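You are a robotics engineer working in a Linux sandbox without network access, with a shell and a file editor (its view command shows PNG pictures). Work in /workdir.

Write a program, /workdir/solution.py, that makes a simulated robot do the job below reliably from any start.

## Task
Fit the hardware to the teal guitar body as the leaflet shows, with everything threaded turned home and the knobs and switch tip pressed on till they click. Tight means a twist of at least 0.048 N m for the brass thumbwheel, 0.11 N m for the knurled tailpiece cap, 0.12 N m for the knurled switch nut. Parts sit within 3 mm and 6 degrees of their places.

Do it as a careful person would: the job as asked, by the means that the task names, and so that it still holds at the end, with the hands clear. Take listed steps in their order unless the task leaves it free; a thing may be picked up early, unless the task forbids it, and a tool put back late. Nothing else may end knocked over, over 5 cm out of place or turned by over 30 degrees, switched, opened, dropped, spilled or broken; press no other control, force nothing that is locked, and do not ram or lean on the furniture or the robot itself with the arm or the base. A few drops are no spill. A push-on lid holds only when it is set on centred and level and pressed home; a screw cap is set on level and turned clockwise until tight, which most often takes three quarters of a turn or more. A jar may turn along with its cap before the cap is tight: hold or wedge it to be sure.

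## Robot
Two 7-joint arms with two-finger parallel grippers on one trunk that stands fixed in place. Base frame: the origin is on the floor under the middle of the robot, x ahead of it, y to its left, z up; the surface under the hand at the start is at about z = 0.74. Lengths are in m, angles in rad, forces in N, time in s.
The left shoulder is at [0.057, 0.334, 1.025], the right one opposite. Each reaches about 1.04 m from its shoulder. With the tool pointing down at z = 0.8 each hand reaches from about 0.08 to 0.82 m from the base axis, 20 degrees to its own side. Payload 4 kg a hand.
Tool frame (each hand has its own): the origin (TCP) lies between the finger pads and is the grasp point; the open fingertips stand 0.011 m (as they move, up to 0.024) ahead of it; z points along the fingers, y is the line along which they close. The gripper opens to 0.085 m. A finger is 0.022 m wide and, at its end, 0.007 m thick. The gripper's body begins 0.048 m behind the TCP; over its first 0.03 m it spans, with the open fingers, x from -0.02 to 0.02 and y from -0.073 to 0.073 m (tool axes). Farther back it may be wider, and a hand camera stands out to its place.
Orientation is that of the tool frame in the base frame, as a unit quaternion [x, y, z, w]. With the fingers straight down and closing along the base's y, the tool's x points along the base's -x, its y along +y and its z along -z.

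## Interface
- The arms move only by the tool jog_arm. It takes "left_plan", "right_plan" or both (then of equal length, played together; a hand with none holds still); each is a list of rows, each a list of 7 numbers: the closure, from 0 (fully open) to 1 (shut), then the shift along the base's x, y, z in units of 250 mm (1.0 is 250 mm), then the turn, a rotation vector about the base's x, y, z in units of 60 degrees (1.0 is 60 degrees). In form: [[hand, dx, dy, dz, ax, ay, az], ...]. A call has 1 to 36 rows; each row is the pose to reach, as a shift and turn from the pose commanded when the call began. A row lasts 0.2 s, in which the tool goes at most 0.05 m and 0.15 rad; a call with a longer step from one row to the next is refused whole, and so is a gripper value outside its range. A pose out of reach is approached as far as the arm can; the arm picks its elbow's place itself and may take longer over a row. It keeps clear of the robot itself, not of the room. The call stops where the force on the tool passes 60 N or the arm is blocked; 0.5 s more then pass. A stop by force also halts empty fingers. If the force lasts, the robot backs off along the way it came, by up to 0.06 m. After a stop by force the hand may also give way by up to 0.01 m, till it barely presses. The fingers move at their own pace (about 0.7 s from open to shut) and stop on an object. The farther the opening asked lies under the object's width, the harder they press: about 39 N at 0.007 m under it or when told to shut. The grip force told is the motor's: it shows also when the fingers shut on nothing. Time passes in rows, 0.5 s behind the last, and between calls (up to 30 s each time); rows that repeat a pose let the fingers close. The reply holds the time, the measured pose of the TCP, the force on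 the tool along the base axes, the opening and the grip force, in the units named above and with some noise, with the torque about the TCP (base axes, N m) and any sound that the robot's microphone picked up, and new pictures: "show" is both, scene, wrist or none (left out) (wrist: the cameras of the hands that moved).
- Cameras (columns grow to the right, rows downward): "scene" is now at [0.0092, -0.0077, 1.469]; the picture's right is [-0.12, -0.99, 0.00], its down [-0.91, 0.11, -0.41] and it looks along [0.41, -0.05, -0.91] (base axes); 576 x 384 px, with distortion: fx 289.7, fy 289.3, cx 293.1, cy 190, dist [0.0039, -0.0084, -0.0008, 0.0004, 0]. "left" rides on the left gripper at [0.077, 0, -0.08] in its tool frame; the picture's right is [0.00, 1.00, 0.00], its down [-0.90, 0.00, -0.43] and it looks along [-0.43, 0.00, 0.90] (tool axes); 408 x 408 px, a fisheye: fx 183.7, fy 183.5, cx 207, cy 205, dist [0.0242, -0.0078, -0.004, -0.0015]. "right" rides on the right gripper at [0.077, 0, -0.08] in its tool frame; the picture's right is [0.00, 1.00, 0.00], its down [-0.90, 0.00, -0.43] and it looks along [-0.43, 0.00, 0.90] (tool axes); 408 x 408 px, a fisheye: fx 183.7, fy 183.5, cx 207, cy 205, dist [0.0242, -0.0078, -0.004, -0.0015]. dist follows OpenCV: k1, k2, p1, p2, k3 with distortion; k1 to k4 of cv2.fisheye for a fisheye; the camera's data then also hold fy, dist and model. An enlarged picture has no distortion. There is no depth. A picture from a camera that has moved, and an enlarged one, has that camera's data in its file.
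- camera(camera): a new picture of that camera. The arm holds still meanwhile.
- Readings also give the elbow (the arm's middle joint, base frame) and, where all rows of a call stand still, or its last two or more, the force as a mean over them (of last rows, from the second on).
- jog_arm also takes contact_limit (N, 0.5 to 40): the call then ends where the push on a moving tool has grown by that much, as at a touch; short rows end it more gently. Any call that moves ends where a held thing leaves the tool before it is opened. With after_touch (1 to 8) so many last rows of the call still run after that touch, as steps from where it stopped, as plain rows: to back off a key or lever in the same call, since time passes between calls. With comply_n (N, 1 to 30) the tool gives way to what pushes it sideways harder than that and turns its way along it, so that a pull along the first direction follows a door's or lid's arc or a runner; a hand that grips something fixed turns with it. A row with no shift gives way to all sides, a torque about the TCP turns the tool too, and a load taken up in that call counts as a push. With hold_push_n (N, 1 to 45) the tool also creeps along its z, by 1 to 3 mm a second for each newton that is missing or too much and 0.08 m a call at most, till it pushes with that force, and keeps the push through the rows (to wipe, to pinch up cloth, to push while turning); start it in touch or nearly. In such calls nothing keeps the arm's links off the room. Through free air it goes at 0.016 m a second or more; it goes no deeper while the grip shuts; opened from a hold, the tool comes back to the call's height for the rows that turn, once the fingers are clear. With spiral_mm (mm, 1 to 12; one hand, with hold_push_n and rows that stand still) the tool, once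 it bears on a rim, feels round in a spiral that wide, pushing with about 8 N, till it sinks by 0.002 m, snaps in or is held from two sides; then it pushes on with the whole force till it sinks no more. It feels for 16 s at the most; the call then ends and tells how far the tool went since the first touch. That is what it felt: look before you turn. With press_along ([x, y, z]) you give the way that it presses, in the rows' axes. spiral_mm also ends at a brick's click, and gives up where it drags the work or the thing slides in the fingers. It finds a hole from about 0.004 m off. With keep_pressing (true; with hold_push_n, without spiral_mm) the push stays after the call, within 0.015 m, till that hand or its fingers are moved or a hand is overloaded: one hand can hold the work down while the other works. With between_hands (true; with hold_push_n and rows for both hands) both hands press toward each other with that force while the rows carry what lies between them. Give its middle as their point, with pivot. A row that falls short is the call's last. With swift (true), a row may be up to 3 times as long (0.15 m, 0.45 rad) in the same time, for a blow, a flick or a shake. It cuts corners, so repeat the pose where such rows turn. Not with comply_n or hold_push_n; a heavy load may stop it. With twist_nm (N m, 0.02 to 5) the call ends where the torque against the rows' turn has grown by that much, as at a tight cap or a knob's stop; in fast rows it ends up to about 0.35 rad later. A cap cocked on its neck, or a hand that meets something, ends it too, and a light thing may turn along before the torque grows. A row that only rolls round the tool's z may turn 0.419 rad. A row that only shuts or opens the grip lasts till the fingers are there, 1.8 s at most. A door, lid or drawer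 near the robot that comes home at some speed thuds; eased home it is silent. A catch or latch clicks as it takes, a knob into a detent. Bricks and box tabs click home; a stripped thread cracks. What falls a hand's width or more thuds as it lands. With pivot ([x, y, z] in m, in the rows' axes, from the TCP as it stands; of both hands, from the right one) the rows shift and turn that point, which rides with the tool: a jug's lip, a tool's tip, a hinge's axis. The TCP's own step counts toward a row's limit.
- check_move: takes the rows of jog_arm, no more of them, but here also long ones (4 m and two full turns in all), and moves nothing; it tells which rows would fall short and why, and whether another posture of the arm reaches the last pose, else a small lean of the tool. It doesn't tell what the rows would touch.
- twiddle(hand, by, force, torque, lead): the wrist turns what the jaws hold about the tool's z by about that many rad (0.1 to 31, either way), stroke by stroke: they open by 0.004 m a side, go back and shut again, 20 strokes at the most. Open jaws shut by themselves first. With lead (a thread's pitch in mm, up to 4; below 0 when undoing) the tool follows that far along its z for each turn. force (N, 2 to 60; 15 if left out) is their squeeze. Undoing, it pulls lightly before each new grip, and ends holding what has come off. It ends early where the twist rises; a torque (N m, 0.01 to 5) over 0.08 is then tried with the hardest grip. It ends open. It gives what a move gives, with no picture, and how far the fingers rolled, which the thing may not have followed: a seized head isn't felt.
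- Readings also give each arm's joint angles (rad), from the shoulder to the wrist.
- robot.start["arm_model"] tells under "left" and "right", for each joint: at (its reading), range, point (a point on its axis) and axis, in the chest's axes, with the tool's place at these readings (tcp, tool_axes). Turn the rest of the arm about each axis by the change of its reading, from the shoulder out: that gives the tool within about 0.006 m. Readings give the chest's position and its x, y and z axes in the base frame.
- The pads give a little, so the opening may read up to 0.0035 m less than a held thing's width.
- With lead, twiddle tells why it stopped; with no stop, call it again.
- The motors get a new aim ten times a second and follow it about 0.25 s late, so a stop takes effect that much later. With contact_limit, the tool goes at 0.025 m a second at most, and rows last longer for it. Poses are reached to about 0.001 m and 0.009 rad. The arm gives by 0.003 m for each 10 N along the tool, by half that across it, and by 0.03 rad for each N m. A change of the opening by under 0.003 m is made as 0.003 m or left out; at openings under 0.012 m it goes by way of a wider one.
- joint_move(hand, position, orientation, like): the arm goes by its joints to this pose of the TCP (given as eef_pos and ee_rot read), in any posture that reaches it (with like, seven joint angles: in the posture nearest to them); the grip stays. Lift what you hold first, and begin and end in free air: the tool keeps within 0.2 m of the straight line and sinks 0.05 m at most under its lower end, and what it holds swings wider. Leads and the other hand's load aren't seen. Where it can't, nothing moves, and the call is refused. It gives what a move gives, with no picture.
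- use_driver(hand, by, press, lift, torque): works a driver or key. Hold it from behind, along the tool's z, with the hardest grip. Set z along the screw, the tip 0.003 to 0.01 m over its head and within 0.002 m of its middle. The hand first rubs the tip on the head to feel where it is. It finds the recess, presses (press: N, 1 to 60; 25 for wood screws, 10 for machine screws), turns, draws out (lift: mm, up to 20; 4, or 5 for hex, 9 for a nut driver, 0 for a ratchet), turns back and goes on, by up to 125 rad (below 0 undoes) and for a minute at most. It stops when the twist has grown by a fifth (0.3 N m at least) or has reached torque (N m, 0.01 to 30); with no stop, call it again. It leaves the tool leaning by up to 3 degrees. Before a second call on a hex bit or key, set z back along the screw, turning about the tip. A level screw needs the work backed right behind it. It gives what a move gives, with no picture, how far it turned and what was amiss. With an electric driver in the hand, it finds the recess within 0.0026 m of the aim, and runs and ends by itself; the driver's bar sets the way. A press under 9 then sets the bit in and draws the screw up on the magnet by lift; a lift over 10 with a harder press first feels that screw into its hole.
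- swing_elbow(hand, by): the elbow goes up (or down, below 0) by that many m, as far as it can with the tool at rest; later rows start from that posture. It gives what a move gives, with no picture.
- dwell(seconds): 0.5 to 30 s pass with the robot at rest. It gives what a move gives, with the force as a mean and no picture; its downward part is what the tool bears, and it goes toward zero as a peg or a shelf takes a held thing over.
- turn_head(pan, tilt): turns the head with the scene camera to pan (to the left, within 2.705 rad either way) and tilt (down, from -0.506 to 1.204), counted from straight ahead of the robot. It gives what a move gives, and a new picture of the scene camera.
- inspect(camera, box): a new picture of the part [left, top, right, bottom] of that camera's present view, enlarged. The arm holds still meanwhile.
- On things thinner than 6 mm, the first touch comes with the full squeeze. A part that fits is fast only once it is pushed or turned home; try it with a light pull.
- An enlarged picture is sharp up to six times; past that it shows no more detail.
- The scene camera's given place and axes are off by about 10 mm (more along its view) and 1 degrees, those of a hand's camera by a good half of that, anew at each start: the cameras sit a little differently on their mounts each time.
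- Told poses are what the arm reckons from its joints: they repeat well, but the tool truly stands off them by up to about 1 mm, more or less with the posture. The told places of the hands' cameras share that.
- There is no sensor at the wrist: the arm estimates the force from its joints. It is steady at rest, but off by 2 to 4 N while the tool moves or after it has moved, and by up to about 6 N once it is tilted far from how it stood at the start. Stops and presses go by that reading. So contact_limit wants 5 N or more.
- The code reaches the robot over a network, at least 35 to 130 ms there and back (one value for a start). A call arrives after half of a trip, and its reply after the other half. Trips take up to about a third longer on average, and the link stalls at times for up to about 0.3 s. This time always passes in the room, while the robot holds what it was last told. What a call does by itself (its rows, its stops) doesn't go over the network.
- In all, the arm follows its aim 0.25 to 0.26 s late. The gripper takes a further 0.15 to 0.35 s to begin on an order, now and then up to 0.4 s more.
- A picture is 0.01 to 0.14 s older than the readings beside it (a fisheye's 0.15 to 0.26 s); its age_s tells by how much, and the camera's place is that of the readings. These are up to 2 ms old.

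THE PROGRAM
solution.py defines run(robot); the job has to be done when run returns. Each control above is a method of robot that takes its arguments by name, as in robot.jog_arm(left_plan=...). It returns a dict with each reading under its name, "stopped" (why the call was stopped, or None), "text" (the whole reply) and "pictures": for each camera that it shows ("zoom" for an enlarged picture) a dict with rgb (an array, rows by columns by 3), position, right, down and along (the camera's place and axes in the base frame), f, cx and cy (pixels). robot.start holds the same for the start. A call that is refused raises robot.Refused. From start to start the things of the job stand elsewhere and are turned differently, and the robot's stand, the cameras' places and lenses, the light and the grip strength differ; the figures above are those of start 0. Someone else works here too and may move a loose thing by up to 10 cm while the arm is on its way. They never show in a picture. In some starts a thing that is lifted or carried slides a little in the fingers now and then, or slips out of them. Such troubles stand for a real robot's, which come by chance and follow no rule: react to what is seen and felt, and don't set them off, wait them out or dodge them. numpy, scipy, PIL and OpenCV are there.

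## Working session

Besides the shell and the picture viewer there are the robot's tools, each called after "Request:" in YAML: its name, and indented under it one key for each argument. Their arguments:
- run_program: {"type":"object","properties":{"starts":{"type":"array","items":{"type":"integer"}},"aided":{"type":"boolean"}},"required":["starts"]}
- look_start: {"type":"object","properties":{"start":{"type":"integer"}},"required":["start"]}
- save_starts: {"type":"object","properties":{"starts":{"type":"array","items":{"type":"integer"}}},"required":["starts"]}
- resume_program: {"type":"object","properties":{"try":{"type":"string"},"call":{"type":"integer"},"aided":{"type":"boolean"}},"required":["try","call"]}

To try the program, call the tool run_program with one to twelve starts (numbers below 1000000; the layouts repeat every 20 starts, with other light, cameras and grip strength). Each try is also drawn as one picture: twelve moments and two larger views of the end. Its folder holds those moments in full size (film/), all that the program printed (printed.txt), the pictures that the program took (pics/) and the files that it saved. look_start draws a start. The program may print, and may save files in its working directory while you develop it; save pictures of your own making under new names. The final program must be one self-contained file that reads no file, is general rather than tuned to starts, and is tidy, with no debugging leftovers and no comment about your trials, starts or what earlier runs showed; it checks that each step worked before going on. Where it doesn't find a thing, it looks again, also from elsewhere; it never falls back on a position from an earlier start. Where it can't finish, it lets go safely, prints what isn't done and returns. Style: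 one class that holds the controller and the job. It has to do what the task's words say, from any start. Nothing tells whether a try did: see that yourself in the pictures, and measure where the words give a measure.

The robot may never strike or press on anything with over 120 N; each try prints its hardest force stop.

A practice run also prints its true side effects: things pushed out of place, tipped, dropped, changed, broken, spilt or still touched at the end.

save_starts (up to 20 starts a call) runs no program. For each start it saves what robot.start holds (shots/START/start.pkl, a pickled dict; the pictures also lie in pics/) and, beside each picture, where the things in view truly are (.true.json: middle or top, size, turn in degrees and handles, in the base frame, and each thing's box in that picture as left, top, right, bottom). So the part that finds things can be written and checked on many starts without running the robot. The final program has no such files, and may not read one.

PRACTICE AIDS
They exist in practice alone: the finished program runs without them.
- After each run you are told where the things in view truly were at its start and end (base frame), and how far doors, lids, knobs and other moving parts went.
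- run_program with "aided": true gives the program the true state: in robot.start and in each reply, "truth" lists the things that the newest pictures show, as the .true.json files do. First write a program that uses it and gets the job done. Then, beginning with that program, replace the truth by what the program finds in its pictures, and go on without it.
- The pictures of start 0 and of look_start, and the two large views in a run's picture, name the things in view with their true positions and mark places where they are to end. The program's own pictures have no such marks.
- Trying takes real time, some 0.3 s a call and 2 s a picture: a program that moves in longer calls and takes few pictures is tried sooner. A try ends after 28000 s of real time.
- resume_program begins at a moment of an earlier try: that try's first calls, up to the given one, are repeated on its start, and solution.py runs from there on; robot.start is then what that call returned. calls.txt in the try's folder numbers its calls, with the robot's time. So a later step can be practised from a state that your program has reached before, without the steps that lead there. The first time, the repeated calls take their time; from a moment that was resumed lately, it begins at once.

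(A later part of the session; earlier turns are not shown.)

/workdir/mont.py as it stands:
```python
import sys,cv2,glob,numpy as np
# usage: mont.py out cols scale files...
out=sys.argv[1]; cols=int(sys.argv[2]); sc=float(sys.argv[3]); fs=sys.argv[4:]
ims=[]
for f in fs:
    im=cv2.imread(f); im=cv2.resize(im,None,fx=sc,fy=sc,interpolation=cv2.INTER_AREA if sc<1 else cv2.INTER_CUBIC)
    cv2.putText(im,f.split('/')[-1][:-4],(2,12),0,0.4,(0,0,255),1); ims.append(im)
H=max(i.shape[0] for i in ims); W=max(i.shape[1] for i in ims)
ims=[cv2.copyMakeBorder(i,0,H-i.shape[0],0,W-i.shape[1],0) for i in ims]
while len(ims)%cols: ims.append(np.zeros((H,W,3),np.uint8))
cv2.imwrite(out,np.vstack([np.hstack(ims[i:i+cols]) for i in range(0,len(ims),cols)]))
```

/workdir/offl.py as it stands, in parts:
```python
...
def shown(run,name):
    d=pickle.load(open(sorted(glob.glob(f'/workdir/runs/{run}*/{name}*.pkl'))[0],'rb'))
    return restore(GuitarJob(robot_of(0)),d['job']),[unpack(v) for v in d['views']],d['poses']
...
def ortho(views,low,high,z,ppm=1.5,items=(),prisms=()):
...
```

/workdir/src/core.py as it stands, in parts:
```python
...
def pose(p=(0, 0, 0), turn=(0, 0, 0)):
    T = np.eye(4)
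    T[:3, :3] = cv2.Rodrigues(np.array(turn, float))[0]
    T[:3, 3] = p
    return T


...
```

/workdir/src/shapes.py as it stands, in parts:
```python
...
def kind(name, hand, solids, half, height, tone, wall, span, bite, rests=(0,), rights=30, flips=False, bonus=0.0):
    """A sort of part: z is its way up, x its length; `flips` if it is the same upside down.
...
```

```bash
cd /workdir && for s in 20 21 22 25 26 27; do echo "--- $s"; cut -c1-170 runs/018_start$s/log.txt | grep -v -- "->" | sed -n '/===== foam pad 0/,/===== black/p' | grep -v -E "target|over entry|=====" | sed -E 's/; the commanded pose.*//; s/ [0-9]+r #/ #/; s/yaw, tip.*cost/cost/; s/\| slid.*\] / /' | head -42; done
```

```text
--- 20
[112s #100] examined foam pad [ 404.41 -306.81  753.11] [-0.49  0.07 -0.29] tilt 0.00 fit 0.96 colour 0.00
[116s #103] hover [-0.39 -0.43 -0.24] fit 0.92 cost 1.76 (43.6, 33.6) True depth 6.80
[120s #105]     jog_arm ['stopped in row 1 (right hand): the held thing left the tool
[120s #105] gripped 32.50 0.70 short 0.32 [-0.25 -0.39 -0.04 -0.15  0.3  -0.2 ]
[120s #105] SETBACK the fingers missed the foam pad 
[123s #107] setting down foam pad lean 0.30 tilt 0.00 fall 0.00 cost 10.04
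[129s #109] touched down 1.94 [-0.211, 0.648, 0.019, 1.981, -0.03, 0.51, 0.255] 29.30
[138s #117] examined foam pad [ 459.57 -417.34  752.86] [-0.08  0.91  0.23] tilt 0.00 fit 0.91 colour 0.00
[143s #120] hover [-0.27 -0.43 -0.33] fit 0.96 cost 0.03 (43.6, 33.6) True depth 6.80
[146s #122]     jog_arm ['stopped in row 1 (right hand): the held thing left the tool
[146s #122] gripped 31.60 9.50 short 0.21 [ 0.38  0.76 -0.21 -0.    0.36  0.03]
[159s #132] in hand [-0.27 -0.01  1.56] [-0.   -0.52  0.05] 0.90  0.91 w 29.60
[162s #134] lowered 0 foot -6.59 wanted -6.11 [-0.34 -0.  ] [-0.3, 1.0, 2.8] 29.60
[168s #139] checked [-0.    0.71 -0.54] 0.30 fit 1.00 colour 0.00
[175s #145] examined foam pad [ 385.77 -473.57  749.65] [ 0.45 -0.07 -0.69] tilt 10.73 fit 0.89 colour 0.00
[179s #148] hover [-0.56  0.    0.  ] fit 0.11 cost 0.34 (43.6, 33.6) True depth 6.80
[179s #148] SETBACK the foam pad has moved 
[189s #157] examined foam pad [ 394.17 -482.22  752.68] [ 8.4  -8.65  3.03] tilt 0.00 fit 0.10 colour 0.00
[189s #157] SETBACK the foam pad isn't where it was expected 
[202s #168] found foam pad [ 409.41 -533.1   744.57] tilt 0.00 fit 0.79
[210s #174] examined foam pad [ 409.88 -532.85  743.75] [ 0.47  0.25 -0.82] tilt 0.00 fit 0.76 colour 0.00
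[214s #177] hover [-0.64 -0.24  0.56] fit 0.93 cost 0.59 (43.6, 33.6) True depth 6.80
[217s #179] gripped 28.10 11.80 short -0.15 [ 0.34  0.22 -0.73 -0.18  0.19  0.08]
[218s #180]     jog_arm ['stopped in row 3 (right hand): the held thing left the tool
[218s #180] SETBACK the right arm was stopped: stopped in row 3 (right hand): the held thing left the tool
[233s #192] found foam pad [ 410.05 -533.05  744.93] tilt 5.92 fit 0.74
[241s #198] examined foam pad [ 409.87 -532.78  743.51] [-0.18  0.27 -1.42] tilt 0.00 fit 0.72 colour 0.00
[246s #201] hover [-0.97 -0.    0.52] fit 0.92 cost 0.59 (43.6, 33.6) True depth 6.80
[249s #203] gripped 29.30 5.40 short -0.19 [-0.36  0.31 -0.65 -0.28  0.11 -0.08]
[260s #213] in hand [-0.13 -0.03 -0.21] [ 0.07 -0.18  0.07] 0.89  0.89 w 28.70
[264s #215] lowered 0 foot -6.28 wanted -4.85 [-0.06 -0.14] [-0.9, -0.2, 3.2] 28.70
[268s #220] checked [ 0.69 -0.77 -1.15] 0.51 fit 0.98 colour 0.00
--- 21
[122s #100] examined foam pad [ 405.64 -157.46  752.17] [ 0.18  0.21 -0.91] tilt 0.00 fit 0.96 colour 0.00
[126s #103] hover [-0.3  -0.4   0.48] fit 0.90 cost 0.60 (43.6, 33.6) True depth 6.80
[130s #105]     jog_arm ['stopped in row 1 (right hand): the held thing left the tool
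[130s #105] gripped 31.20 11.80 short 0.28 [-0.11 -0.28 -0.29 -0.14  0.11  0.09]
[132s #106]     jog_arm ['stopped in row 3 (right hand): the held thing left the tool
[132s #106] SETBACK the right arm was stopped: stopped in row 3 (right hand): the held thing left the tool
[146s #118] found foam pad [ 405.26 -157.25  752.65] tilt 0.00 fit 0.85
[155s #124] examined foam pad [ 405.62 -157.29  752.95] [ 0.36 -0.04  0.3 ] tilt 0.00 fit 0.93 colour 0.00
[158s #127] hover [-0.34  0.11 -0.12] fit 0.91 cost 0.57 (43.6, 33.6) True depth 6.80
[161s #129] gripped 29.30 4.80 short 0.33 [-0.76  0.3  -0.81 -0.14  0.17  0.12]
[173s #139] in hand [-1.09  0.01  0.97] [ 0.06 -0.63 -0.06] 0.89  0.90 w 29.30
[177s #141] lowered 0 foot -6.97 wanted -6.11 [ 0.01 -0.09] [3.2, -0.8, 3.1] 29.30
[182s #146] checked [ 1.16 -0.26 -0.86] 0.49 fit 0.98 colour 0.00
[190s #152] examined foam pad [ 343.44 -308.65  752.76] [ 0.62 -0.17  0.63] tilt 0.00 fit 0.87 colour 0.00
[194s #155] hover [0.18 0.17 0.04] fit 0.87 cost 2.86 (43.6, 33.6) True depth 13.49
[198s #157]     jog_arm ['stopped in row 1 (right hand): the held thing left the tool
[198s #157] gripped 31.90 1.20 short 0.26 [-0.    0.64 -0.24 -0.17  0.06  0.08]
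[198s #157] SETBACK the fingers missed the foam pad 
[202s #159] setting down foam pad lean 11.94 tilt 0.00 fall 0.00 cost 8.24
[206s #161] touched down 1.80 [0.789, 0.67, 0.66, 2.203, -0.49, 0.623, 1.014] 29.30
[215s #169] examined foam pad [ 339.79 -269.16  751.81] [-0.94 -0.09 -0.89] tilt 5.68 fit 0.91 colour 0.00
[219s #172] hover [-0.44 -0.49  0.22] fit 0.75 cost 2.48 (43.6, 33.6) True depth 6.80
[222s #174] gripped 24.80 21.10 short 0.05 [-0.46  0.13 -0.4   0.09 -0.08 -0.07]
[222s #174] SETBACK the fingers missed the foam pad 
[236s #186] found foam pad [ 340.05 -269.5   752.22] tilt 0.00 fit 0.88
[243s #192] examined foam pad [ 340.04 -269.59  752.6 ] [-0.01 -0.09  0.38] tilt 0.00 fit 0.89 colour 0.00
[247s #195] hover [-0.2   0.03  0.13] fit 0.88 cost 2.82 (43.6, 33.6) True depth 13.49
[251s #197]     jog_arm ['stopped in row 1 (right hand): the held thing left the tool
[251s #197] gripped 28.30 9.00 short -0.03 [ 0.23  0.75 -0.83 -0.1   0.25  0.21]
[252s #198]     jog_arm ['stopped in row 3 (right hand): the held thing left the tool
[252s #198] SETBACK the right arm was stopped: stopped in row 3 (right hand): the held thing left the tool
[266s #210] found foam pad [ 340.02 -270.17  752.22] tilt 0.00 fit 0.86
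[274s #216] examined foam pad [ 340.05 -270.49  752.06] [ 0.03 -0.32 -0.16] tilt 0.00 fit 0.87 colour 0.00
[278s #219] hover [-0.19 -0.03  0.61] fit 0.89 cost 2.82 (43.6, 33.6) True depth 13.49
[281s #221] gripped 29.30 5.00 short 0.48 [-0.25 -0.08 -0.8   0.01 -0.04  0.19]
[294s #231] in hand [-1.03  0.    0.64] [-0.01  0.29 -0.14] 0.86  0.87 w 29.30
[297s #233] lowered 0 foot -4.56 wanted -3.38 [0.52 0.04] [2.4, -0.6, 2.4] 29.30
[302s #238] checked [ 1.26  0.03 -0.64] 0.47 fit 0.99 colour 0.00
--- 22
[108s #100] examined foam pad [ 427.53 -405.61  752.59] [-0.31  0.37 -1.25] tilt 0.00 fit 0.95 colour 0.00
[112s #103] hover [ 0.1  -0.09  0.26] fit 0.94 cost 1.05 (43.6, 33.6) True depth 6.80
[114s #105] gripped 29.50 4.10 short 0.06 [-0.39 -0.44 -0.57 -0.12 -0.36 -0.06]
[125s #115] in hand [-0.49 -0.05  0.48] [-0.08 -0.1   0.11] 0.89  0.89 w 29.50
[129s #117] lowered 0 foot -5.79 wanted -5.46 [-0.01 -0.01] [-1.5, -0.8, 3.9] 29.50
[134s #122] checked [ 0.05  0.03 -0.45] 0.15 fit 0.97 colour 0.00
[141s #128] examined foam pad [ 457.04 -308.44  753.02] [-0.06  0.59 -0.42] tilt 0.00 fit 0.96 colour 0.00
[145s #131] hover [-0.03 -0.02  0.07] fit 0.92 cost 0.45 (43.6, 33.6) True depth 6.80
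[148s #133] gripped 29.30 5.10 short 0.66 [ 0.43  0.33 -0.97 -0.13 -0.12  0.02]
[159s #143] in hand [-0.58 -0.    0.78] [ 0.01 -0.22 -0.03] 0.90  0.91 w 29.30
[163s #145] lowered 0 foot -6.78 wanted -6.22 [ 0.06 -0.01] [-0.1, -0.8, 4.3] 29.30
[167s #150] checked [ 0.53 -0.64 -0.02] 0.28 fit 0.94 colour 0.00
--- 25
[114s #100] examined foam pad [ 502.77 -281.09  752.77] [ 0.52 -0.16 -0.11] tilt 0.00 fit 0.88 colour 0.00
[118s #103] hover [-0.17 -0.06  0.36] fit 0.93 cost 0.23 (43.6, 33.6) True depth 6.80
[122s #105] gripped 28.30 6.50 short -0.26 [ 0.16  0.28 -0.14  0.1   0.01 -0.14]
[123s #106]     jog_arm ['stopped in row 3 (right hand): the held thing left the tool
[123s #106] SETBACK the right arm was stopped: stopped in row 3 (right hand): the held thing left the tool
[136s #118] found foam pad [ 501.61 -281.07  752.91] tilt 0.00 fit 0.81
[143s #124] examined foam pad [ 501.65 -281.28  752.77] [ 0.04 -0.21 -0.14] tilt 0.00 fit 0.84 colour 0.00
[147s #127] hover [0.38 0.08 0.09] fit 0.94 cost 0.23 (43.6, 33.6) True depth 6.80
[150s #129] gripped 29.30 5.50 short 0.38 [-0.38  0.13 -1.07 -0.05  0.46 -0.02]
[161s #139] in hand [-0.58 -0.08  0.55] [-0.04 -0.1   0.04] 0.90  0.90 w 28.90
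[165s #141] lowered 0 foot -6.91 wanted -6.00 [-0.12  0.02] [0.6, 0.7, 0.5] 28.90
[170s #146] checked [ 0.   -0.05 -0.63] 0.21 fit 1.00 colour 0.00
[178s #152] examined foam pad [ 447.56 -468.87  750.83] [ 0.3   0.31 -0.47] tilt 11.95 fit 0.90 colour 0.00
[182s #155] hover [-0.3   0.13  0.51] fit 0.92 cost 0.31 (43.6, 33.6) True depth 6.80
[185s #157] gripped 29.30 4.60 short 0.02 [ 0.19 -0.44 -0.54 -0.   -0.19 -0.22]
[188s #159]     jog_arm ['heard: thud', 'stopped in row 7 (right hand): the held thing left the tool
[188s #159] SETBACK the right arm was stopped: stopped in row 7 (right hand): the held thing left the tool
[237s #237] found foam pad [787.22  60.62 754.06] tilt 2.49 fit 0.61
[247s #243] examined foam pad [787.86  63.1  748.06] [ 0.64  2.48 -5.99] tilt 13.40 fit 0.53 colour 0.00
[247s #243] SETBACK the foam pad isn't where it was expected 
[259s #254] found foam pad [792.35  26.37 745.01] tilt 0.00 fit 0.55
[268s #260] examined foam pad [794.24  28.11 748.6 ] [1.89 1.75 3.58] tilt 3.74 fit 0.71 colour 0.00
[268s #260] SETBACK there was no room for the fingers at the foam pad 
[280s #268] examined foam pad [794.63  28.8  746.84] [ 0.39  0.69 -1.76] tilt 10.97 fit 0.58 colour 0.00
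[280s #268] SETBACK there was no room for the fingers at the foam pad 
[290s #276] examined foam pad [793.79  28.72 749.81] [-0.84 -0.08  2.97] tilt 10.17 fit 0.58 colour 0.24
[290s #276] SETBACK there was no room for the fingers at the foam pad 
[300s #284] examined foam pad [793.01  29.04 751.37] [-0.78  0.31  1.57] tilt 2.56 fit 0.73 colour 0.00
[300s #284] SETBACK there was no room for the fingers at the foam pad 
[312s #292] examined foam pad [794.24  29.49 747.57] [ 1.23  0.46 -3.8 ] tilt 11.28 fit 0.53 colour 0.08
[312s #292] SETBACK there was no room for the fingers at the foam pad 
[322s #300] examined foam pad [793.95  29.1  750.64] [-0.29 -0.4   3.06] tilt 10.36 fit 0.55 colour 0.10
[322s #300] SETBACK there was no room for the fingers at the foam pad 
--- 26
[119s #100] examined foam pad [ 415.66 -262.77  752.79] [-0.23 -0.3  -0.24] tilt 0.00 fit 0.88 colour 0.00
[123s #103] hover [ 0.56  0.09 -0.14] fit 0.95 cost 1.11 (43.6, 33.6) True depth 6.80
[126s #105] gripped 25.70 23.00 short 0.05 [-0.25  0.44 -0.66 -0.23  0.04  0.32]
[126s #105] SETBACK the fingers missed the foam pad 
[130s #107] setting down foam pad lean 0.04 tilt 0.00 fall 0.00 cost 10.85
[134s #109] touched down 0.56 [-0.155, 0.609, -0.271, 2.147, 0.37, 0.429, -0.148] 29.10
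[143s #117] examined foam pad [ 414.52 -312.9   752.67] [-1.2   0.11 -0.21] tilt 0.00 fit 0.90 colour 0.00
[148s #120] hover [ 0.49 -0.5  -0.12] fit 0.94 cost 1.20 (43.6, 33.6) True depth 6.80
[152s #122]     jog_arm ['stopped in row 1 (right hand): the held thing left the tool
[152s #122] gripped 29.50 15.50 short -0.25 [ 0.04 -0.26 -0.55  0.03  0.01  0.46]
[163s #132] in hand [-0.29 -0.04  0.56] [-0.03 -0.5   0.07] 0.91  0.90 w 29.10
[167s #134] lowered 0 foot -6.48 wanted -5.50 [0.06 0.46] [0.1, -0.8, 3.7] 29.10
[172s #139] checked [ 0.8  -0.08 -0.39] 0.30 fit 1.00 colour 0.00
[180s #145] examined foam pad [ 379.52 -411.48  751.96] [ 0.41  0.36 -1.2 ] tilt 0.00 fit 0.89 colour 0.00
[184s #148] hover [-0.31 -0.48  0.49] fit 0.91 cost 2.21 (43.6, 33.6) True depth 6.80
[188s #150]     jog_arm ['stopped in row 1 (right hand): the held thing left the tool
[188s #150] gripped 30.70 10.70 short -0.07 [-0.21  0.51  0.45 -0.09  0.01 -0.08]
[189s #151]     jog_arm ['stopped in row 3 (right hand): the held thing left the tool
[189s #151] SETBACK the right arm was stopped: stopped in row 3 (right hand): the held thing left the tool
[203s #163] found foam pad [ 379.32 -411.63  752.84] tilt 0.00 fit 0.85
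[210s #169] examined foam pad [ 379.3  -411.43  752.46] [-0.03  0.2  -0.38] tilt 0.00 fit 0.89 colour 0.00
[214s #172] hover [ 0.01 -0.21  0.28] fit 0.90 cost 2.20 (43.6, 33.6) True depth 6.80
[218s #174]     jog_arm ['stopped in row 1 (right hand): the held thing left the tool
[218s #174] gripped 29.10 2.60 short 0.65 [-0.55 -0.24 -1.16  0.07 -0.08 -0.01]
[230s #184] in hand [-0.69 -0.03  0.42] [-0.03 -0.44 -0.08] 0.91  0.91 w 29.10
[234s #186] lowered 0 foot -6.59 wanted -6.00 [ 0.53 -0.24] [0.2, -0.5, 2.5] 29.10
[239s #191] checked [ 1.    0.65 -0.26] 0.41 fit 0.93 colour 0.00
--- 27
[110s #100] examined foam pad [ 504.92 -308.57  752.49] [0.2  0.2  0.24] tilt 0.00 fit 0.95 colour 0.00
[114s #103] hover [-0.13 -0.14  0.28] fit 0.95 cost 0.36 (43.6, 33.6) True depth 6.80
[117s #105] gripped 25.30 21.70 short 0.19 [-0.13  0.71 -1.38 -0.14  0.02 -0.06]
[117s #105] SETBACK the fingers missed the foam pad 
[132s #117] found foam pad [ 505.19 -308.63  752.55] tilt 0.00 fit 0.86
[140s #123] examined foam pad [ 505.27 -308.77  752.95] [ 0.09 -0.14  0.4 ] tilt 0.00 fit 0.93 colour 0.00
[144s #126] hover [ 0.13 -0.25  0.01] fit 0.11 cost 0.37 (43.6, 33.6) True depth 6.80
[144s #126] SETBACK the foam pad has moved 
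[155s #135] examined foam pad [ 513.09 -317.48  745.13] [ 7.82 -8.71 -7.82] tilt 0.00 fit 0.13 colour 1.00
[155s #135] SETBACK the foam pad isn't where it was expected 
[170s #146] found foam pad [ 478.73 -355.53  752.7 ] tilt 0.00 fit 0.83
[176s #152] examined foam pad [ 478.31 -355.65  752.59] [-0.42 -0.12 -0.11] tilt 0.00 fit 0.89 colour 0.00
[181s #155] hover [ 0.08 -0.24 -0.02] fit 0.96 cost 2.27 (43.6, 33.6) True depth 6.80
[185s #157] gripped 29.50 5.10 short -0.26 [ 0.32 -0.13 -0.43 -0.15  0.03  0.12]
[198s #167] in hand [ 0.57 -0.06  1.08] [ 0.02 -0.27 -0.25] 0.91  0.92 w 28.80
[201s #169] lowered 0 foot -6.70 wanted -5.91 [0.19 0.26] [-1.7, -0.4, 2.3] 28.80
[206s #174] checked [-0.03 -1.12 -0.92] 0.48 fit 0.97 colour 0.00
[212s #180] examined foam pad [ 505.07 -462.66  752.43] [0.28 0.48 0.33] tilt 13.46 fit 0.82 colour 0.00
[216s #183] hover [-0.09 -0.29  0.18] fit 0.86 cost 0.68 (43.6, 33.6) True depth 6.80
[219s #185] gripped 29.30 5.10 short -0.15 [-0.25 -0.03 -0.46 -0.16 -0.05  0.09]
[222s #187]     jog_arm ['heard: thud', 'stopped in row 7 (right hand): the held thing left the tool
[222s #187] SETBACK the right arm was stopped: stopped in row 7 (right hand): the held thing left the tool
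[236s #199] found foam pad [ 497.63 -385.79  751.77] tilt 0.00 fit 0.91
[243s #205] examined foam pad [ 497.45 -385.35  752.57] [-0.18  0.44  0.8 ] tilt 0.00 fit 0.92 colour 0.00
[246s #208] hover [-0.13 -0.32  0.5 ] fit 0.92 cost 0.35 (43.6, 33.6) True depth 6.80
[249s #210] gripped 29.30 5.00 short -0.32 [-0.32 -0.29 -0.06 -0.08 -0.01 -0.02]
[261s #220] in hand [-1.14 -0.02  0.53] [ 0.03 -0.42 -0.21] 0.90  0.91 w 29.30
[264s #222] lowered 0 foot -5.25 wanted -5.01 [-0.12 -0.47] [-0.3, 0.2, 2.9] 29.30
[269s #227] checked [ 0.08 -1.31 -0.2 ] 0.44 fit 1.00 colour 0.00
```

```bash
cd /workdir && cat > lg.sh <<'EOF'
#!/bin/bash
# lg.sh run start from to [maxlines]
cut -c1-230 runs/$1_start$2/log.txt | sed -n "/$3/,/$4/p" | sed -E 's/; the commanded pose.*//; s/ [0-9]+r #/ #/; s/yaw, tip.*cost/cost/; s/\| slid.*\] / /; s/ +/ /g' | awk '/ -> /{printf " <%s>", $NF; next}{printf "\n%s", $0}' | head -${5:-60}; echo
EOF
chmod +x lg.sh; grep -h -A3 -i "pad" runs/014*/log.txt 2>/dev/null | grep -i "grip\|width" | head -5; ./lg.sh 018 25 "===== foam pad 1" "===== black" 14; ./lg.sh 018 25 "===== switch washer" "===== amber" 50
```

```text
[170s #146] ===== foam pad 1
[178s #152] examined foam pad [ 447.56 -468.87 750.83] [ 0.3 0.31 -0.47] tilt 11.95 fit 0.90 colour 0.00 <011_examine>
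[182s #155] hover [-0.3 0.13 0.51] fit 0.92 cost 0.31 (43.6, 33.6) True depth 6.80 <012_hover>
[185s #157] gripped 29.30 4.60 short 0.02 [ 0.19 -0.44 -0.54 -0. -0.19 -0.22]
[188s #159] jog_arm ['heard: thud', 'stopped in row 7 (right hand): the held thing left the tool
[188s #159] SETBACK the right arm was stopped: stopped in row 7 (right hand): the held thing left the tool <013_search> <014_search> <015_search>
[237s #237] found foam pad [787.22 60.62 754.06] tilt 2.49 fit 0.61 <016_search>
[247s #243] examined foam pad [787.86 63.1 748.06] [ 0.64 2.48 -5.99] tilt 13.40 fit 0.53 colour 0.00 <017_examine>
[247s #243] SETBACK the foam pad isn't where it was expected 
[259s #254] found foam pad [792.35 26.37 745.01] tilt 0.00 fit 0.55 <018_search>
[268s #260] examined foam pad [794.24 28.11 748.6 ] [1.89 1.75 3.58] tilt 3.74 fit 0.71 colour 0.00 <019_examine>
[268s #260] SETBACK there was no room for the fingers at the foam pad 
[280s #268] examined foam pad [794.63 28.8 746.84] [ 0.39 0.69 -1.76] tilt 10.97 fit 0.58 colour 0.00 <020_examine>


[1308s #796] ===== switch washer 13
[1318s #803] examined switch washer [ 434.57 -289.82 755.26] [ 0.12 0.3 -0.1 ] tilt 0.00 fit 0.93 colour 0.00 <108_examine>
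[1322s #806] hover [ 0.1 -0.03 -0.23] fit 0.95 cost 0.63 (40, 30) True depth 4.50 <109_hover>
[1326s #808] gripped 29.30 38.00 short -0.38 [ 0.2 -0.17 0.28 -0.15 0.09 -0.16]
[1333s #815] target [-1.32 -0.47 0.36] -0.06 fit 0.86 <110_target>
[1336s #818] in hand [ 0.02 -0.06 0.13] [ 0.1 -0.01 0. ] 0.93 0.93 w 29.30 <111_held>
[1336s #818] target [-0.1 0.02 0.11] -0.09 fit 0.86 <112_target>
[1339s #819] over entry [-0.39 0.45 -7.37 -0. -0.15 0.15] yaw 0.83
[1341s #820] lowered 0 foot 1.98 wanted 3.21 [ 0.15 -0.49] [-0.8, -0.4, 1.1] 29.30
[1346s #825] checked [-0.58 0.05 -0.15] 0.20 fit 0.93 colour 0.00 <113_check>
[1346s #825] ===== switch nut 14
[1352s #831] examined switch nut [ 434.34 -344.62 757. ] [-0.03 0.43 -0.31] tilt 0.00 fit 0.83 colour 0.00 <114_examine>
[1356s #834] hover [-0.26 -0.06 -0.25] fit 0.85 cost 0.56 (29.4, 19.4) True depth 5.80 <115_hover>
[1357s #835] SETBACK the fingers met something above the switch nut 
[1368s #843] examined switch nut [ 434.38 -344.55 756.98] [0.29 0.13 0.23] tilt 0.00 fit 0.82 colour 0.00 <116_examine>
[1372s #844] jog_arm ['stopped in row 8 (right hand): the force on the tool passed its limit at 60 N (the readings are from after the stop)
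[1372s #844] SETBACK the right arm was stopped: stopped in row 8 (right hand): the force on the tool passed its limit at 60 N (the readings are from after the stop)
[1382s #852] examined switch nut [ 434.47 -344.5 757.36] [0.1 0.05 0.38] tilt 0.00 fit 0.80 colour 0.00 <117_examine>
[1386s #855] hover [-0.21 -0.16 -0.4 ] fit 0.86 cost 0.54 (29.4, 19.4) True depth 5.80 <118_hover>
[1388s #856] SETBACK the fingers met something above the switch nut 
[1398s #864] examined switch nut [ 434.54 -344.53 757.3 ] [0.27 0.13 0.35] tilt 0.00 fit 0.84 colour 0.00 <119_examine>
[1402s #867] hover [-0.2 -0.04 -0.42] fit 0.86 cost 0.54 (29.4, 19.4) True depth 5.80 <120_hover>
[1403s #868] SETBACK the fingers met something above the switch nut 
[1413s #876] examined switch nut [ 434.28 -344.48 757.23] [-0.06 0.09 0.34] tilt 0.00 fit 0.79 colour 0.00 <121_examine>
[1416s #877] jog_arm ['stopped in row 5 (right hand): the force on the tool passed its limit at 60 N (the readings are from after the stop)
[1416s #877] SETBACK the right arm was stopped: stopped in row 5 (right hand): the force on the tool passed its limit at 60 N (the readings are from after the stop)
[1426s #885] examined switch nut [ 434.35 -344.46 757.37] [0.07 0.02 0.14] tilt 0.00 fit 0.84 colour 0.00 <122_examine>
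[1430s #888] hover [ 0.1 -0.42 -0.18] fit 0.85 cost 0.54 (29.4, 19.4) True depth 5.80 <123_hover>
[1432s #889] SETBACK the fingers met something above the switch nut 
[1442s #897] examined switch nut [ 434.41 -344.55 757.37] [-0.04 0.33 0.18] tilt 0.00 fit 0.83 colour 0.00 <124_examine>
[1446s #900] hover [-0.06 -0.08 -0.2 ] fit 0.82 cost 0.54 (29.4, 19.4) True depth 5.80 <125_hover>
[1451s #904] gripped 0.00 27.60 short 0.27 [-0.22 -2.27 -4.58 0.77 0.31 -0.06]
[1451s #904] SETBACK the fingers missed the switch nut 
[1465s #916] found switch nut [ 432.86 -342.13 750.33] tilt 11.76 fit 0.55 <126_search>
[1472s #922] examined switch nut [ 433.69 -342.08 751.3 ] [0.83 0.05 0.97] tilt 0.00 fit 0.63 colour 0.00 <127_examine>
[1476s #925] hover [-0.17 -0.04 -0.02] fit 0.41 cost 0.78 (29.4, 19.4) True depth 5.80 <128_hover>
[1476s #925] SETBACK the switch nut has moved 
[1481s #928] ===== amber knob 15
```

```bash
cd /workdir && cat > /tmp/a.py <<'EOF'
exec(open('/workdir/offl.py').read())
j,views,poses=shown('018_start25','013')
print(len(views),[p.last_seen for p in j.parts if p.last_seen is not None])
ims=[]
j2,v2,_=shown('018_start25','014')
c=np.array([447,-469.])
its=[(p.kind.name,p.kind.solids,p.pose) for p in j.parts if p.pose is not None and p.kind.hand=='right']
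im=ortho([v for v in v2 if v.stop==v2[0].stop],c-170,c+(170,200),j.table+14,2.0,its)
cv2.imwrite('/tmp/o.png',im)
EOF
python3 /tmp/a.py
```

```text
3 [array([ 453.38, -304.7 ,  869.82]), array([ 502.03, -281.2 ,  752.86])]
```

View /tmp/o.png

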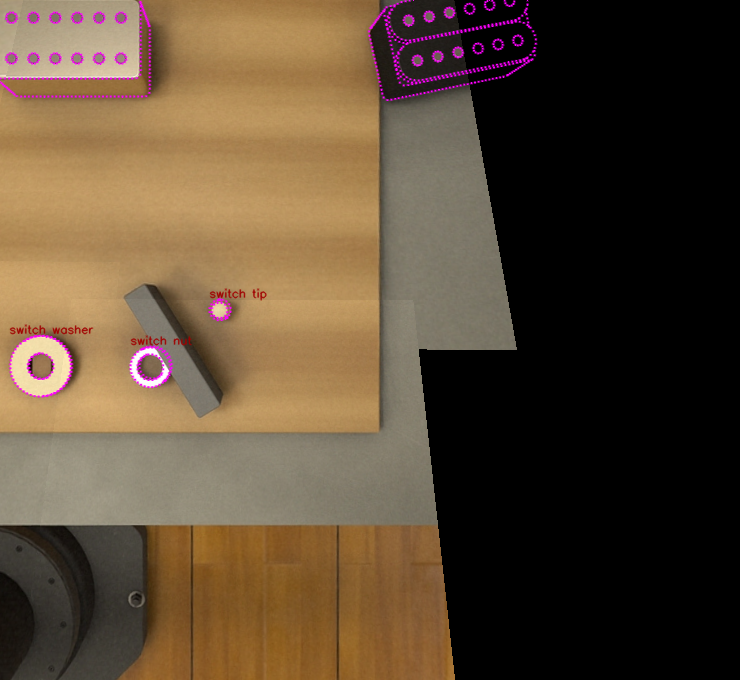

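```bash
cd /workdir && ./lg.sh 018 20 "===== black pickup" "wasn't found" 14; ./lg.sh 018 20 "===== thumbwheel 6" "===== tailpiece 8" 44 | cut -c1-200; ./lg.sh 018 31 "===== switch tip" "ZZZ" 40 | cut -c1-160
```

```text
[268s #220] ===== black pickup 2
[276s #226] examined black pickup [ 482.59 -491.17 753.12] [ 0.29 -0.46 -0.6 ] tilt 0.00 fit 0.83 colour 0.00 <023_examine>
[282s #229] hover [-0.04 -0.13 -0.12] fit 0.91 cost 0.06 (47.8, 37.8) True depth 9.80 <024_hover>
[286s #231] gripped 38.00 24.80 short 0.19 [ 0.45 0.23 -0.2 0.03 0.05 -0.21]
[293s #236] jog_arm ['stopped in row 4 (right hand): the held thing left the tool
[293s #236] SETBACK the right arm was stopped: stopped in row 4 (right hand): the held thing left the tool <025_search> <026_search> <027_search> <028_search> <029_search>
[364s #338] SETBACK the black pickup wasn't found 

[919s #1030] ===== thumbwheel 6
[929s #1037] examined thumbwheel [431.68 404.49 756.63] [0.06 0.18 0.61] tilt 0.00 fit 0.93 colour 0.00 <078_examine>
[933s #1040] hover [ 0.23 -0.32 0.46] fit 0.93 cost 0.51 (27.6, 17.6) True depth 5.50 <079_hover>
[935s #1042] gripped 17.10 24.50 short -0.22 [ 0.34 -0.16 0.22 0. 0.03 -0.05]
[939s #1044] jog_arm ['heard: thud', 'stopped in row 8 (left hand): the held thing left the tool
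[939s #1044] SETBACK the left arm was stopped: stopped in row 8 (left hand): the held thing left the tool
[951s #1056] found thumbwheel [459.64 276.26 749.66] tilt 0.00 fit 0.89 <080_search>
[959s #1062] examined thumbwheel [459.49 276.23 749.78] [-0.15 -0.03 0.13] tilt 0.00 fit 0.93 colour 1.00 <081_examine>
[962s #1065] hover [0.39 0.24 0.15] fit 0.92 cost 0.52 (27.6, 17.6) True depth 5.50 <082_hover>
[965s #1067] gripped 17.70 24.60 short -0.06 [ 0.13 0.37 -0.03 -0.01 0.11 -0.14]
[973s #1074] target [ 0.37 -0.83 -0.03] 0.17 fit 0.86 <083_target>
[976s #1077] in hand [-0.5 0.06 -0.16] [-0. -0.28 0. ] 0.94 0.93 w 17.10 <084_held>
[976s #1077] target [-0.03 -0.03 0.02] -0.01 fit 0.86 <085_target>
[978s #1078] over entry [ -0.65 -0.1 -15.09 -0.11 -0.35 -0.17] yaw -0.78
[980s #1079] lowered 0 foot 4.88 wanted 6.70 [-0.26 0.2 ] [-0.8, 0.3, 3.5] 17.10
[996s #1085] strokes None [ 0.15 0.3 -0.24] 0.73 [-0.9, -0.8, 2.7]
[1008s #1086] strokes None [0.35 0.3 0.56] 0.84 [-0.1, 1.2, 0.9]
[1019s #1087] strokes None [-0.15 0. -0.24] 0.84 [-0.2, 1.3, 0.6]
[1030s #1088] strokes None [ 1.25 -0.3 0.06] 0.83 [0.4, 1.4, 0.7]
[1041s #1089] strokes None [ 0.35 -0.3 -0.34] 0.82 [-0.5, -0.5, 0.4]
[1075s #1090] twiddle ['fingers rolled: 7.994', 'strokes: 4']
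[1119s #1091] twiddle ['fingers rolled: 7.994', 'strokes: 5']
[1153s #1092] twiddle ['fingers rolled: 7.994', 'strokes: 4']
[1196s #1093] twiddle ['fingers rolled: 7.994', 'strokes: 4']
[1230s #1094] twiddle ['fingers rolled: 7.994', 'strokes: 4']
[1290s #1095] twiddle ['fingers rolled: 7.994', 'strokes: 4']
[1292s #1096] SETBACK the thumbwheel didn't come tight 
[1310s #1102] strokes None [-0.05 -0.3 0.06] 0.65 [0.2, 1.7, 0.7]
[1321s #1103] strokes None [-0.05 -0.1 -0.34] 0.76 [0.7, 1.0, 0.8]
[1333s #1104] strokes None [ 0.15 -0.1 -0.74] 0.71 [1.1, 1.8, -0.4]
[1344s #1105] strokes None [-0.45 -0.6 -0.14] 0.75 [1.0, -0.7, 0.6]
[1355s #1106] strokes None [-0.05 -0.3 -0.34] 0.67 [0.6, 0.2, 0.4]
[1389s #1107] twiddle ['fingers rolled: 7.994', 'strokes: 4']
[1423s #1108] twiddle ['fingers rolled: 7.994', 'strokes: 4']
[1466s #1109] twiddle ['fingers rolled: 7.994', 'strokes: 4']
[1509s #1110] twiddle ['fingers rolled: 7.994', 'strokes: 4']
[1543s #1111] twiddle ['fingers rolled: 7.994', 'strokes: 4']
[1592s #1112] twiddle ['fingers rolled: 7.994', 'strokes: 4']
[1593s #1113] SETBACK the thumbwheel didn't come tight 
[1612s #1119] strokes None [ 0.55 -0.2 0.36] 0.64 [-1.6, -0.5, 1.1]
[1623s #1120] strokes None [ 0.15 -0.6 0.46] 0.69 [-2.3, 0.7, -0.3]
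[1634s #1121] strokes None [ 0.45 -0.7 0.76] 0.69 [-0.9, -1.0, 1.5]
[1645s #1122] strokes None [-0.45 -0.6 -0.14] 0.68 [-0.5, 0.3, 0.2]


[1643s #994] ===== switch tip 19
[1654s #1001] examined switch tip [ 436.53 -253.5 746.68] [-0.09 -0.01 -0.25] tilt 0.00 fit 0.95 colour 0.00 <148_examine>
[1657s #1004] hover [-0.21 0.1 0.17] fit 0.85 cost 2.80 (20, 10) True depth 8.30 <149_hover>
[1660s #1006] gripped 9.20 26.80 short -0.09 [ 0.67 0.01 -0.12 -0.11 -0.14 -0.11]
[1667s #1013] target [-0.93 -0.08 0.42] -0.00 fit 0.79 <150_target>
[1670s #1016] in hand [-0.2 0.08 -0.07] [0.15 0.52 0. ] 0.89 0.92 w 9.20 <151_held>
[1670s #1016] target [ 0.17 -0.03 0.28] 0.00 fit 0.81 <152_target>
[1671s #1017] over entry [-0.06 0.4 -7.67 0.18 -0.1 0.11] yaw 1.00
[1673s #1018] lowered 0 foot 20.67 wanted 21.50 [ 0.74 -0.08] [-0.6, 0.0, 2.5] 9.20
[1680s #1023] touched top -2.98
[1682s #1024] pressed -9.48 [-2.1, -0.8, 7.1] 0 None
[1683s #1025] pressed -9.48 [-3.9, -2.5, 13.7] 0 None
[1684s #1026] pressed -9.58 [-5.5, -4.1, 20.1] 0 None
[1685s #1027] pressed -9.58 [-7.0, -5.8, 25.8] 0 None
[1686s #1028] pressed -9.58 [-8.8, -6.4, 32.4] 0 None
[1687s #1029] pressed -9.58 [-10.6, -8.3, 38.8] 0 None
[1691s #1033] checked [ 0.9 -0.76 0.39] 0.41 fit 0.40 colour 0.20 <153_check>
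[1697s #1039] checked again [ 0.68 -0.44 -0.1 0. -0. 0. ] 0.27 fit 0.38 0.89 <154_recheck>
[1697s #1039] SETBACK the switch tip doesn't sit right 
[1708s #1047] examined switch tip [501.32 28.34 790.77] [ -0.16 0.11 -16.39] tilt 0.00 fit 0.76 colour 0.35 <155_examine>
[1730s #1050] hover [-0.22 0.45 0.13] fit 0.88 cost 23.61 (20, 10) True depth 3.17 <156_hover>
[1733s #1052] gripped 4.00 24.20 short 0.03 [ 0.16 0.16 0.1 0.04 -0.1 -0.09]
[1733s #1052] SETBACK the fingers missed the switch tip 
[1749s #1064] found switch tip [517.22 38.97 787.95] tilt 76.33 fit 0.72 <157_search>
[1758s #1070] examined switch tip [517.41 38.53 787.5 ] [ 0.19 -0.43 -0.45] tilt 76.29 fit 0.85 colour 0.00 <158_examine>
[1762s #1073] hover [0.08 0.21 0.62] fit 0.83 cost 41.46 (20, 10) False depth 8.13 <159_hover>
[1765s #1075] gripped 9.20 26.90 short -0.03 [ 0.47 -0.08 -0.01 -0.1 0.16 0.01]
[1766s #1076] setting down switch tip lean 0.00 tilt 77.84 fall 0.00 cost 2.72
[1772s #1078] touched down 1.33 [-0.229, 0.988, -0.679, 1.435, 0.691, 0.965, 1.993] 9.20
[1785s #1087] examined switch tip [ 610.16 -261.43 750.5 ] [ 0.78 -0.83 -0.16] tilt 90.00 fit 0.89 colour 0.00 <160_examine>
[1788s #1090] hover [-0.77 0.69 0.12] fit 0.82 cost 20.26 (20, 10) False depth 7.47 <161_hover>
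[1790s #1092] gripped 9.20 27.20 short -0.27 [ 0.12 -0.52 0.2 -0.04 -0.01 0.07]
[1792s #1093] setting down switch tip lean 68.18 tilt 9.81 fall 0.00 cost 4.69
[1798s #1096] touched down 5.92 [1.285, 1.477, 0.913, 2.265, -0.415, -0.723, -1.154] 9.20
[1813s #1100] unwound [1.346, 1.463, 0.901, 2.321, -0.452, -0.726, -1.155] [0.012, 0.279, -0.377, 1.581, 0.101, 1.3, 0.208]
[1819s #1106] examined switch tip [ 603.3 -239.58 755.16] [-6.4 1.87 0.73] tilt 0.00 fit 0.82 colour 0.00 <162_examine>
[1823s #1109] hover [-0.01 0.01 0.03] fit 0.84 cost 0.02 (20, 10) True depth 13.20 <163_hover>
[1826s #1111] gripped 9.20 26.40 short -0.07 [ 0.24 -0.15 -0.03 0.21 0.1 -0.03]
[1834s #1118] target [ 0.14 -0.03 -0.87] 0.00 fit 0.77 <164_target>
```

```bash
cd /workdir && ./lg.sh 018 31 "===== switch tip" "ZZZ" 70 | tail -n +41 | cut -c1-140; for s in 21 22 23 24 26 27 28 29 30; do echo -n "$s: "; ./lg.sh 018 $s "===== switch tip" ZZZ | grep -E "lowered|touched top|pressed|checked" | sed -E 's/^\[[^]]*\] //; s/\[[^]]*\] (9|0|1)/\1/; s/colour.*//' | tr '\n' ';' | cut -c1-260; echo; done; python3 mont.py /tmp/o.png 3 1 runs/018_start31/151_held.jpg runs/018_start31/153_check.jpg runs/018_start31/156_hover.jpg runs/018_start20/082_hover.jpg runs/018_start20/084_held.jpg runs/018_start20/079_hover.jpg
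```

```text
[1836s #1121] in hand [-0.16 0. -0.3 ] [-0. -0.3 0. ] 0.90 0.96 w 9.20 <165_held>
[1836s #1121] target [ 0.01 -0.03 0.14] 0.00 fit 0.78 <166_target>
[1838s #1122] over entry [ 0.56 0.03 -7.21 0.03 0.01 -0.07] yaw 1.00
[1840s #1123] lowered 0 foot 23.11 wanted 21.50 [0.3 0.31] [-1.6, 1.3, 1.1] 9.20
[1846s #1128] touched top -3.85
[1848s #1129] pressed -9.65 [-1.7, -0.8, 6.5] 0 None
[1849s #1130] pressed -9.65 [-3.3, -2.5, 13.1] 0 None
[1850s #1131] pressed -9.75 [-3.5, -4.0, 19.2] 0 None
[1852s #1132] pressed -9.75 [-5.5, -5.5, 25.6] 0 None
[1853s #1133] pressed -9.75 [-7.0, -7.4, 32.0] 0 None
[1854s #1134] pressed -9.85 [-8.9, -9.0, 38.4] 0 None
[1858s #1138] checked [ 0.18 -0.17 0.32] 0.14 fit 0.40 colour 0.20 <167_check>
[1863s #1144] checked again [ 0.1 0.15 0.59 0. -0. 0. ] 0.20 fit 0.40 0.86 <168_recheck>
[1863s #1144] SETBACK the switch tip doesn't sit right 
[1874s #1152] examined switch tip [501.55 28.79 791.86] [ 0.32 -0.05 -15.88] tilt 0.00 fit 0.64 colour 0.18 <169_examine>
[1896s #1155] hover [-0.24 0.05 0.12] fit 0.90 cost 20.86 (20, 10) True depth 3.67 <170_hover>
[1898s #1157] gripped 4.00 23.70 short 0.02 [ 0.74 -0.09 -0.18 -0.03 -0.18 0.16]
[1898s #1157] SETBACK the fingers missed the switch tip 
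[1911s #1169] found switch tip [478.32 44.2 787.66] tilt 90.00 fit 0.86 <171_search>
[1919s #1175] examined switch tip [478.34 44.05 786.99] [ 0.02 -0.15 -0.67] tilt 90.00 fit 0.89 colour 0.00 <172_examine>
[1928s #1179] hover [0.09 0.22 0.31] fit 0.94 cost 29.94 (20, 10) False depth 7.83 <173_hover>
[1930s #1181] gripped 9.20 26.90 short -0.83 [-0.11 -0.18 0.52 0.11 -0.09 0.06]
[1931s #1182] setting down switch tip lean 0.00 tilt 90.09 fall 0.00 cost 2.72
[1936s #1184] touched down 0.93 [-0.23, 0.995, -0.677, 1.426, 0.689, 0.965, 1.995] 9.20
[1949s #1193] examined switch tip [ 608.79 -260.87 750.26] [-0.66 0.31 -0.41] tilt 90.00 fit 0.87 colour 0.00 <174_examine>
[1952s #1196] hover [-0.47 0.07 0.48] fit 0.88 cost 20.44 (20, 10) False depth 7.47 <175_hover>
[1955s #1198] gripped 9.20 27.20 short -0.24 [ 0.07 0.04 0.34 -0.07 -0.32 -0.13]
[1956s #1199] setting down switch tip lean 68.18 tilt 9.49 fall 0.00 cost 4.68
[1964s #1202] touched down 4.03 [1.272, 1.468, 0.902, 2.264, -0.412, -0.731, -1.15] 9.20
[1975s #1206] unwound [1.342, 1.47, 0.892, 2.318, -0.466, -0.731, -1.15] [0.002, 0.283, -0.394, 1.58, 0.11, 1.302, 0.201]
21: lowered 0 foot 20.88 wanted 21.50 [-0.24 0.17] 9.60;touched top 6.46;pressed 2.36 0 None;pressed -1.94 1 None;checked 0.28 fit 0.85 ;

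22: lowered 0 foot 20.85 wanted 21.50 [-0.13 0.22] 10.00;touched top 4.57;pressed -1.83 1 None;checked 0.37 fit 0.90 ;

23: lowered 0 foot 20.79 wanted 21.50 [-0.06 -0.19] 10.00;touched top -2.46;pressed -9.56 0 None;pressed -9.66 0 None;pressed -9.66 0 None;pressed -9.66 0 None;pressed -9.76 0 None;pressed -9.76 0 None;checked 0.50 fit 0.40 ;checked again 0.40 fit 0.44 0.84 <123_r

24: lowered 0 foot 20.60 wanted 21.50 [-0.09 -0.04] 9.90;touched top -3.26;pressed -9.86 0 None;pressed -9.86 0 None;pressed -9.86 0 None;pressed -9.96 0 None;pressed -9.96 0 None;checked 0.24 fit 0.53 ;checked again 0.23 fit 0.48 0.85 <125_recheck>;

26: lowered 0 foot 21.25 wanted 21.50 [ 0.73 -0.27] 9.60;touched top -3.11;pressed -8.41 0 None;pressed -8.51 0 None;pressed -8.51 0 None;pressed -8.61 0 None;pressed -8.61 0 None;checked 0.28 fit 0.50 ;checked again 0.23 fit 0.40 0.79 <127_recheck>;

27: lowered 0 foot 20.64 wanted 21.50 [-0.08 0.06] 10.00;touched top -2.93;pressed -9.13 0 None;pressed -9.23 0 None;pressed -9.23 0 None;pressed -9.23 0 None;pressed -9.33 0 None;pressed -9.33 0 None;checked 0.18 fit 0.33 ;checked again 0.21 fit 0.41 0.83 <151_re

28: lowered 0 foot 20.70 wanted 21.50 [0.09 0.16] 9.20;touched top 3.37;pressed -2.13 1 None;checked 0.34 fit 0.92 ;

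29: lowered 0 foot 22.92 wanted 21.50 [-0.63 -0.34] 9.60;touched top -2.90;pressed -9.50 0 None;pressed -9.50 0 None;pressed -9.60 0 None;pressed -9.60 0 None;pressed -9.60 0 None;pressed -9.70 0 None;checked 0.37 fit 0.50 ;checked again 0.22 fit 0.46 0.83 <146_re

30: lowered 0 foot 20.68 wanted 21.50 [-0.32 0.03] 9.20;touched top -3.29;pressed -9.29 0 None;pressed -9.29 0 None;pressed -9.29 0 None;pressed -9.39 0 None;pressed -9.39 0 None;checked 0.25 fit 0.56 ;checked again 0.29 fit 0.48 0.85 <125_recheck>;
```

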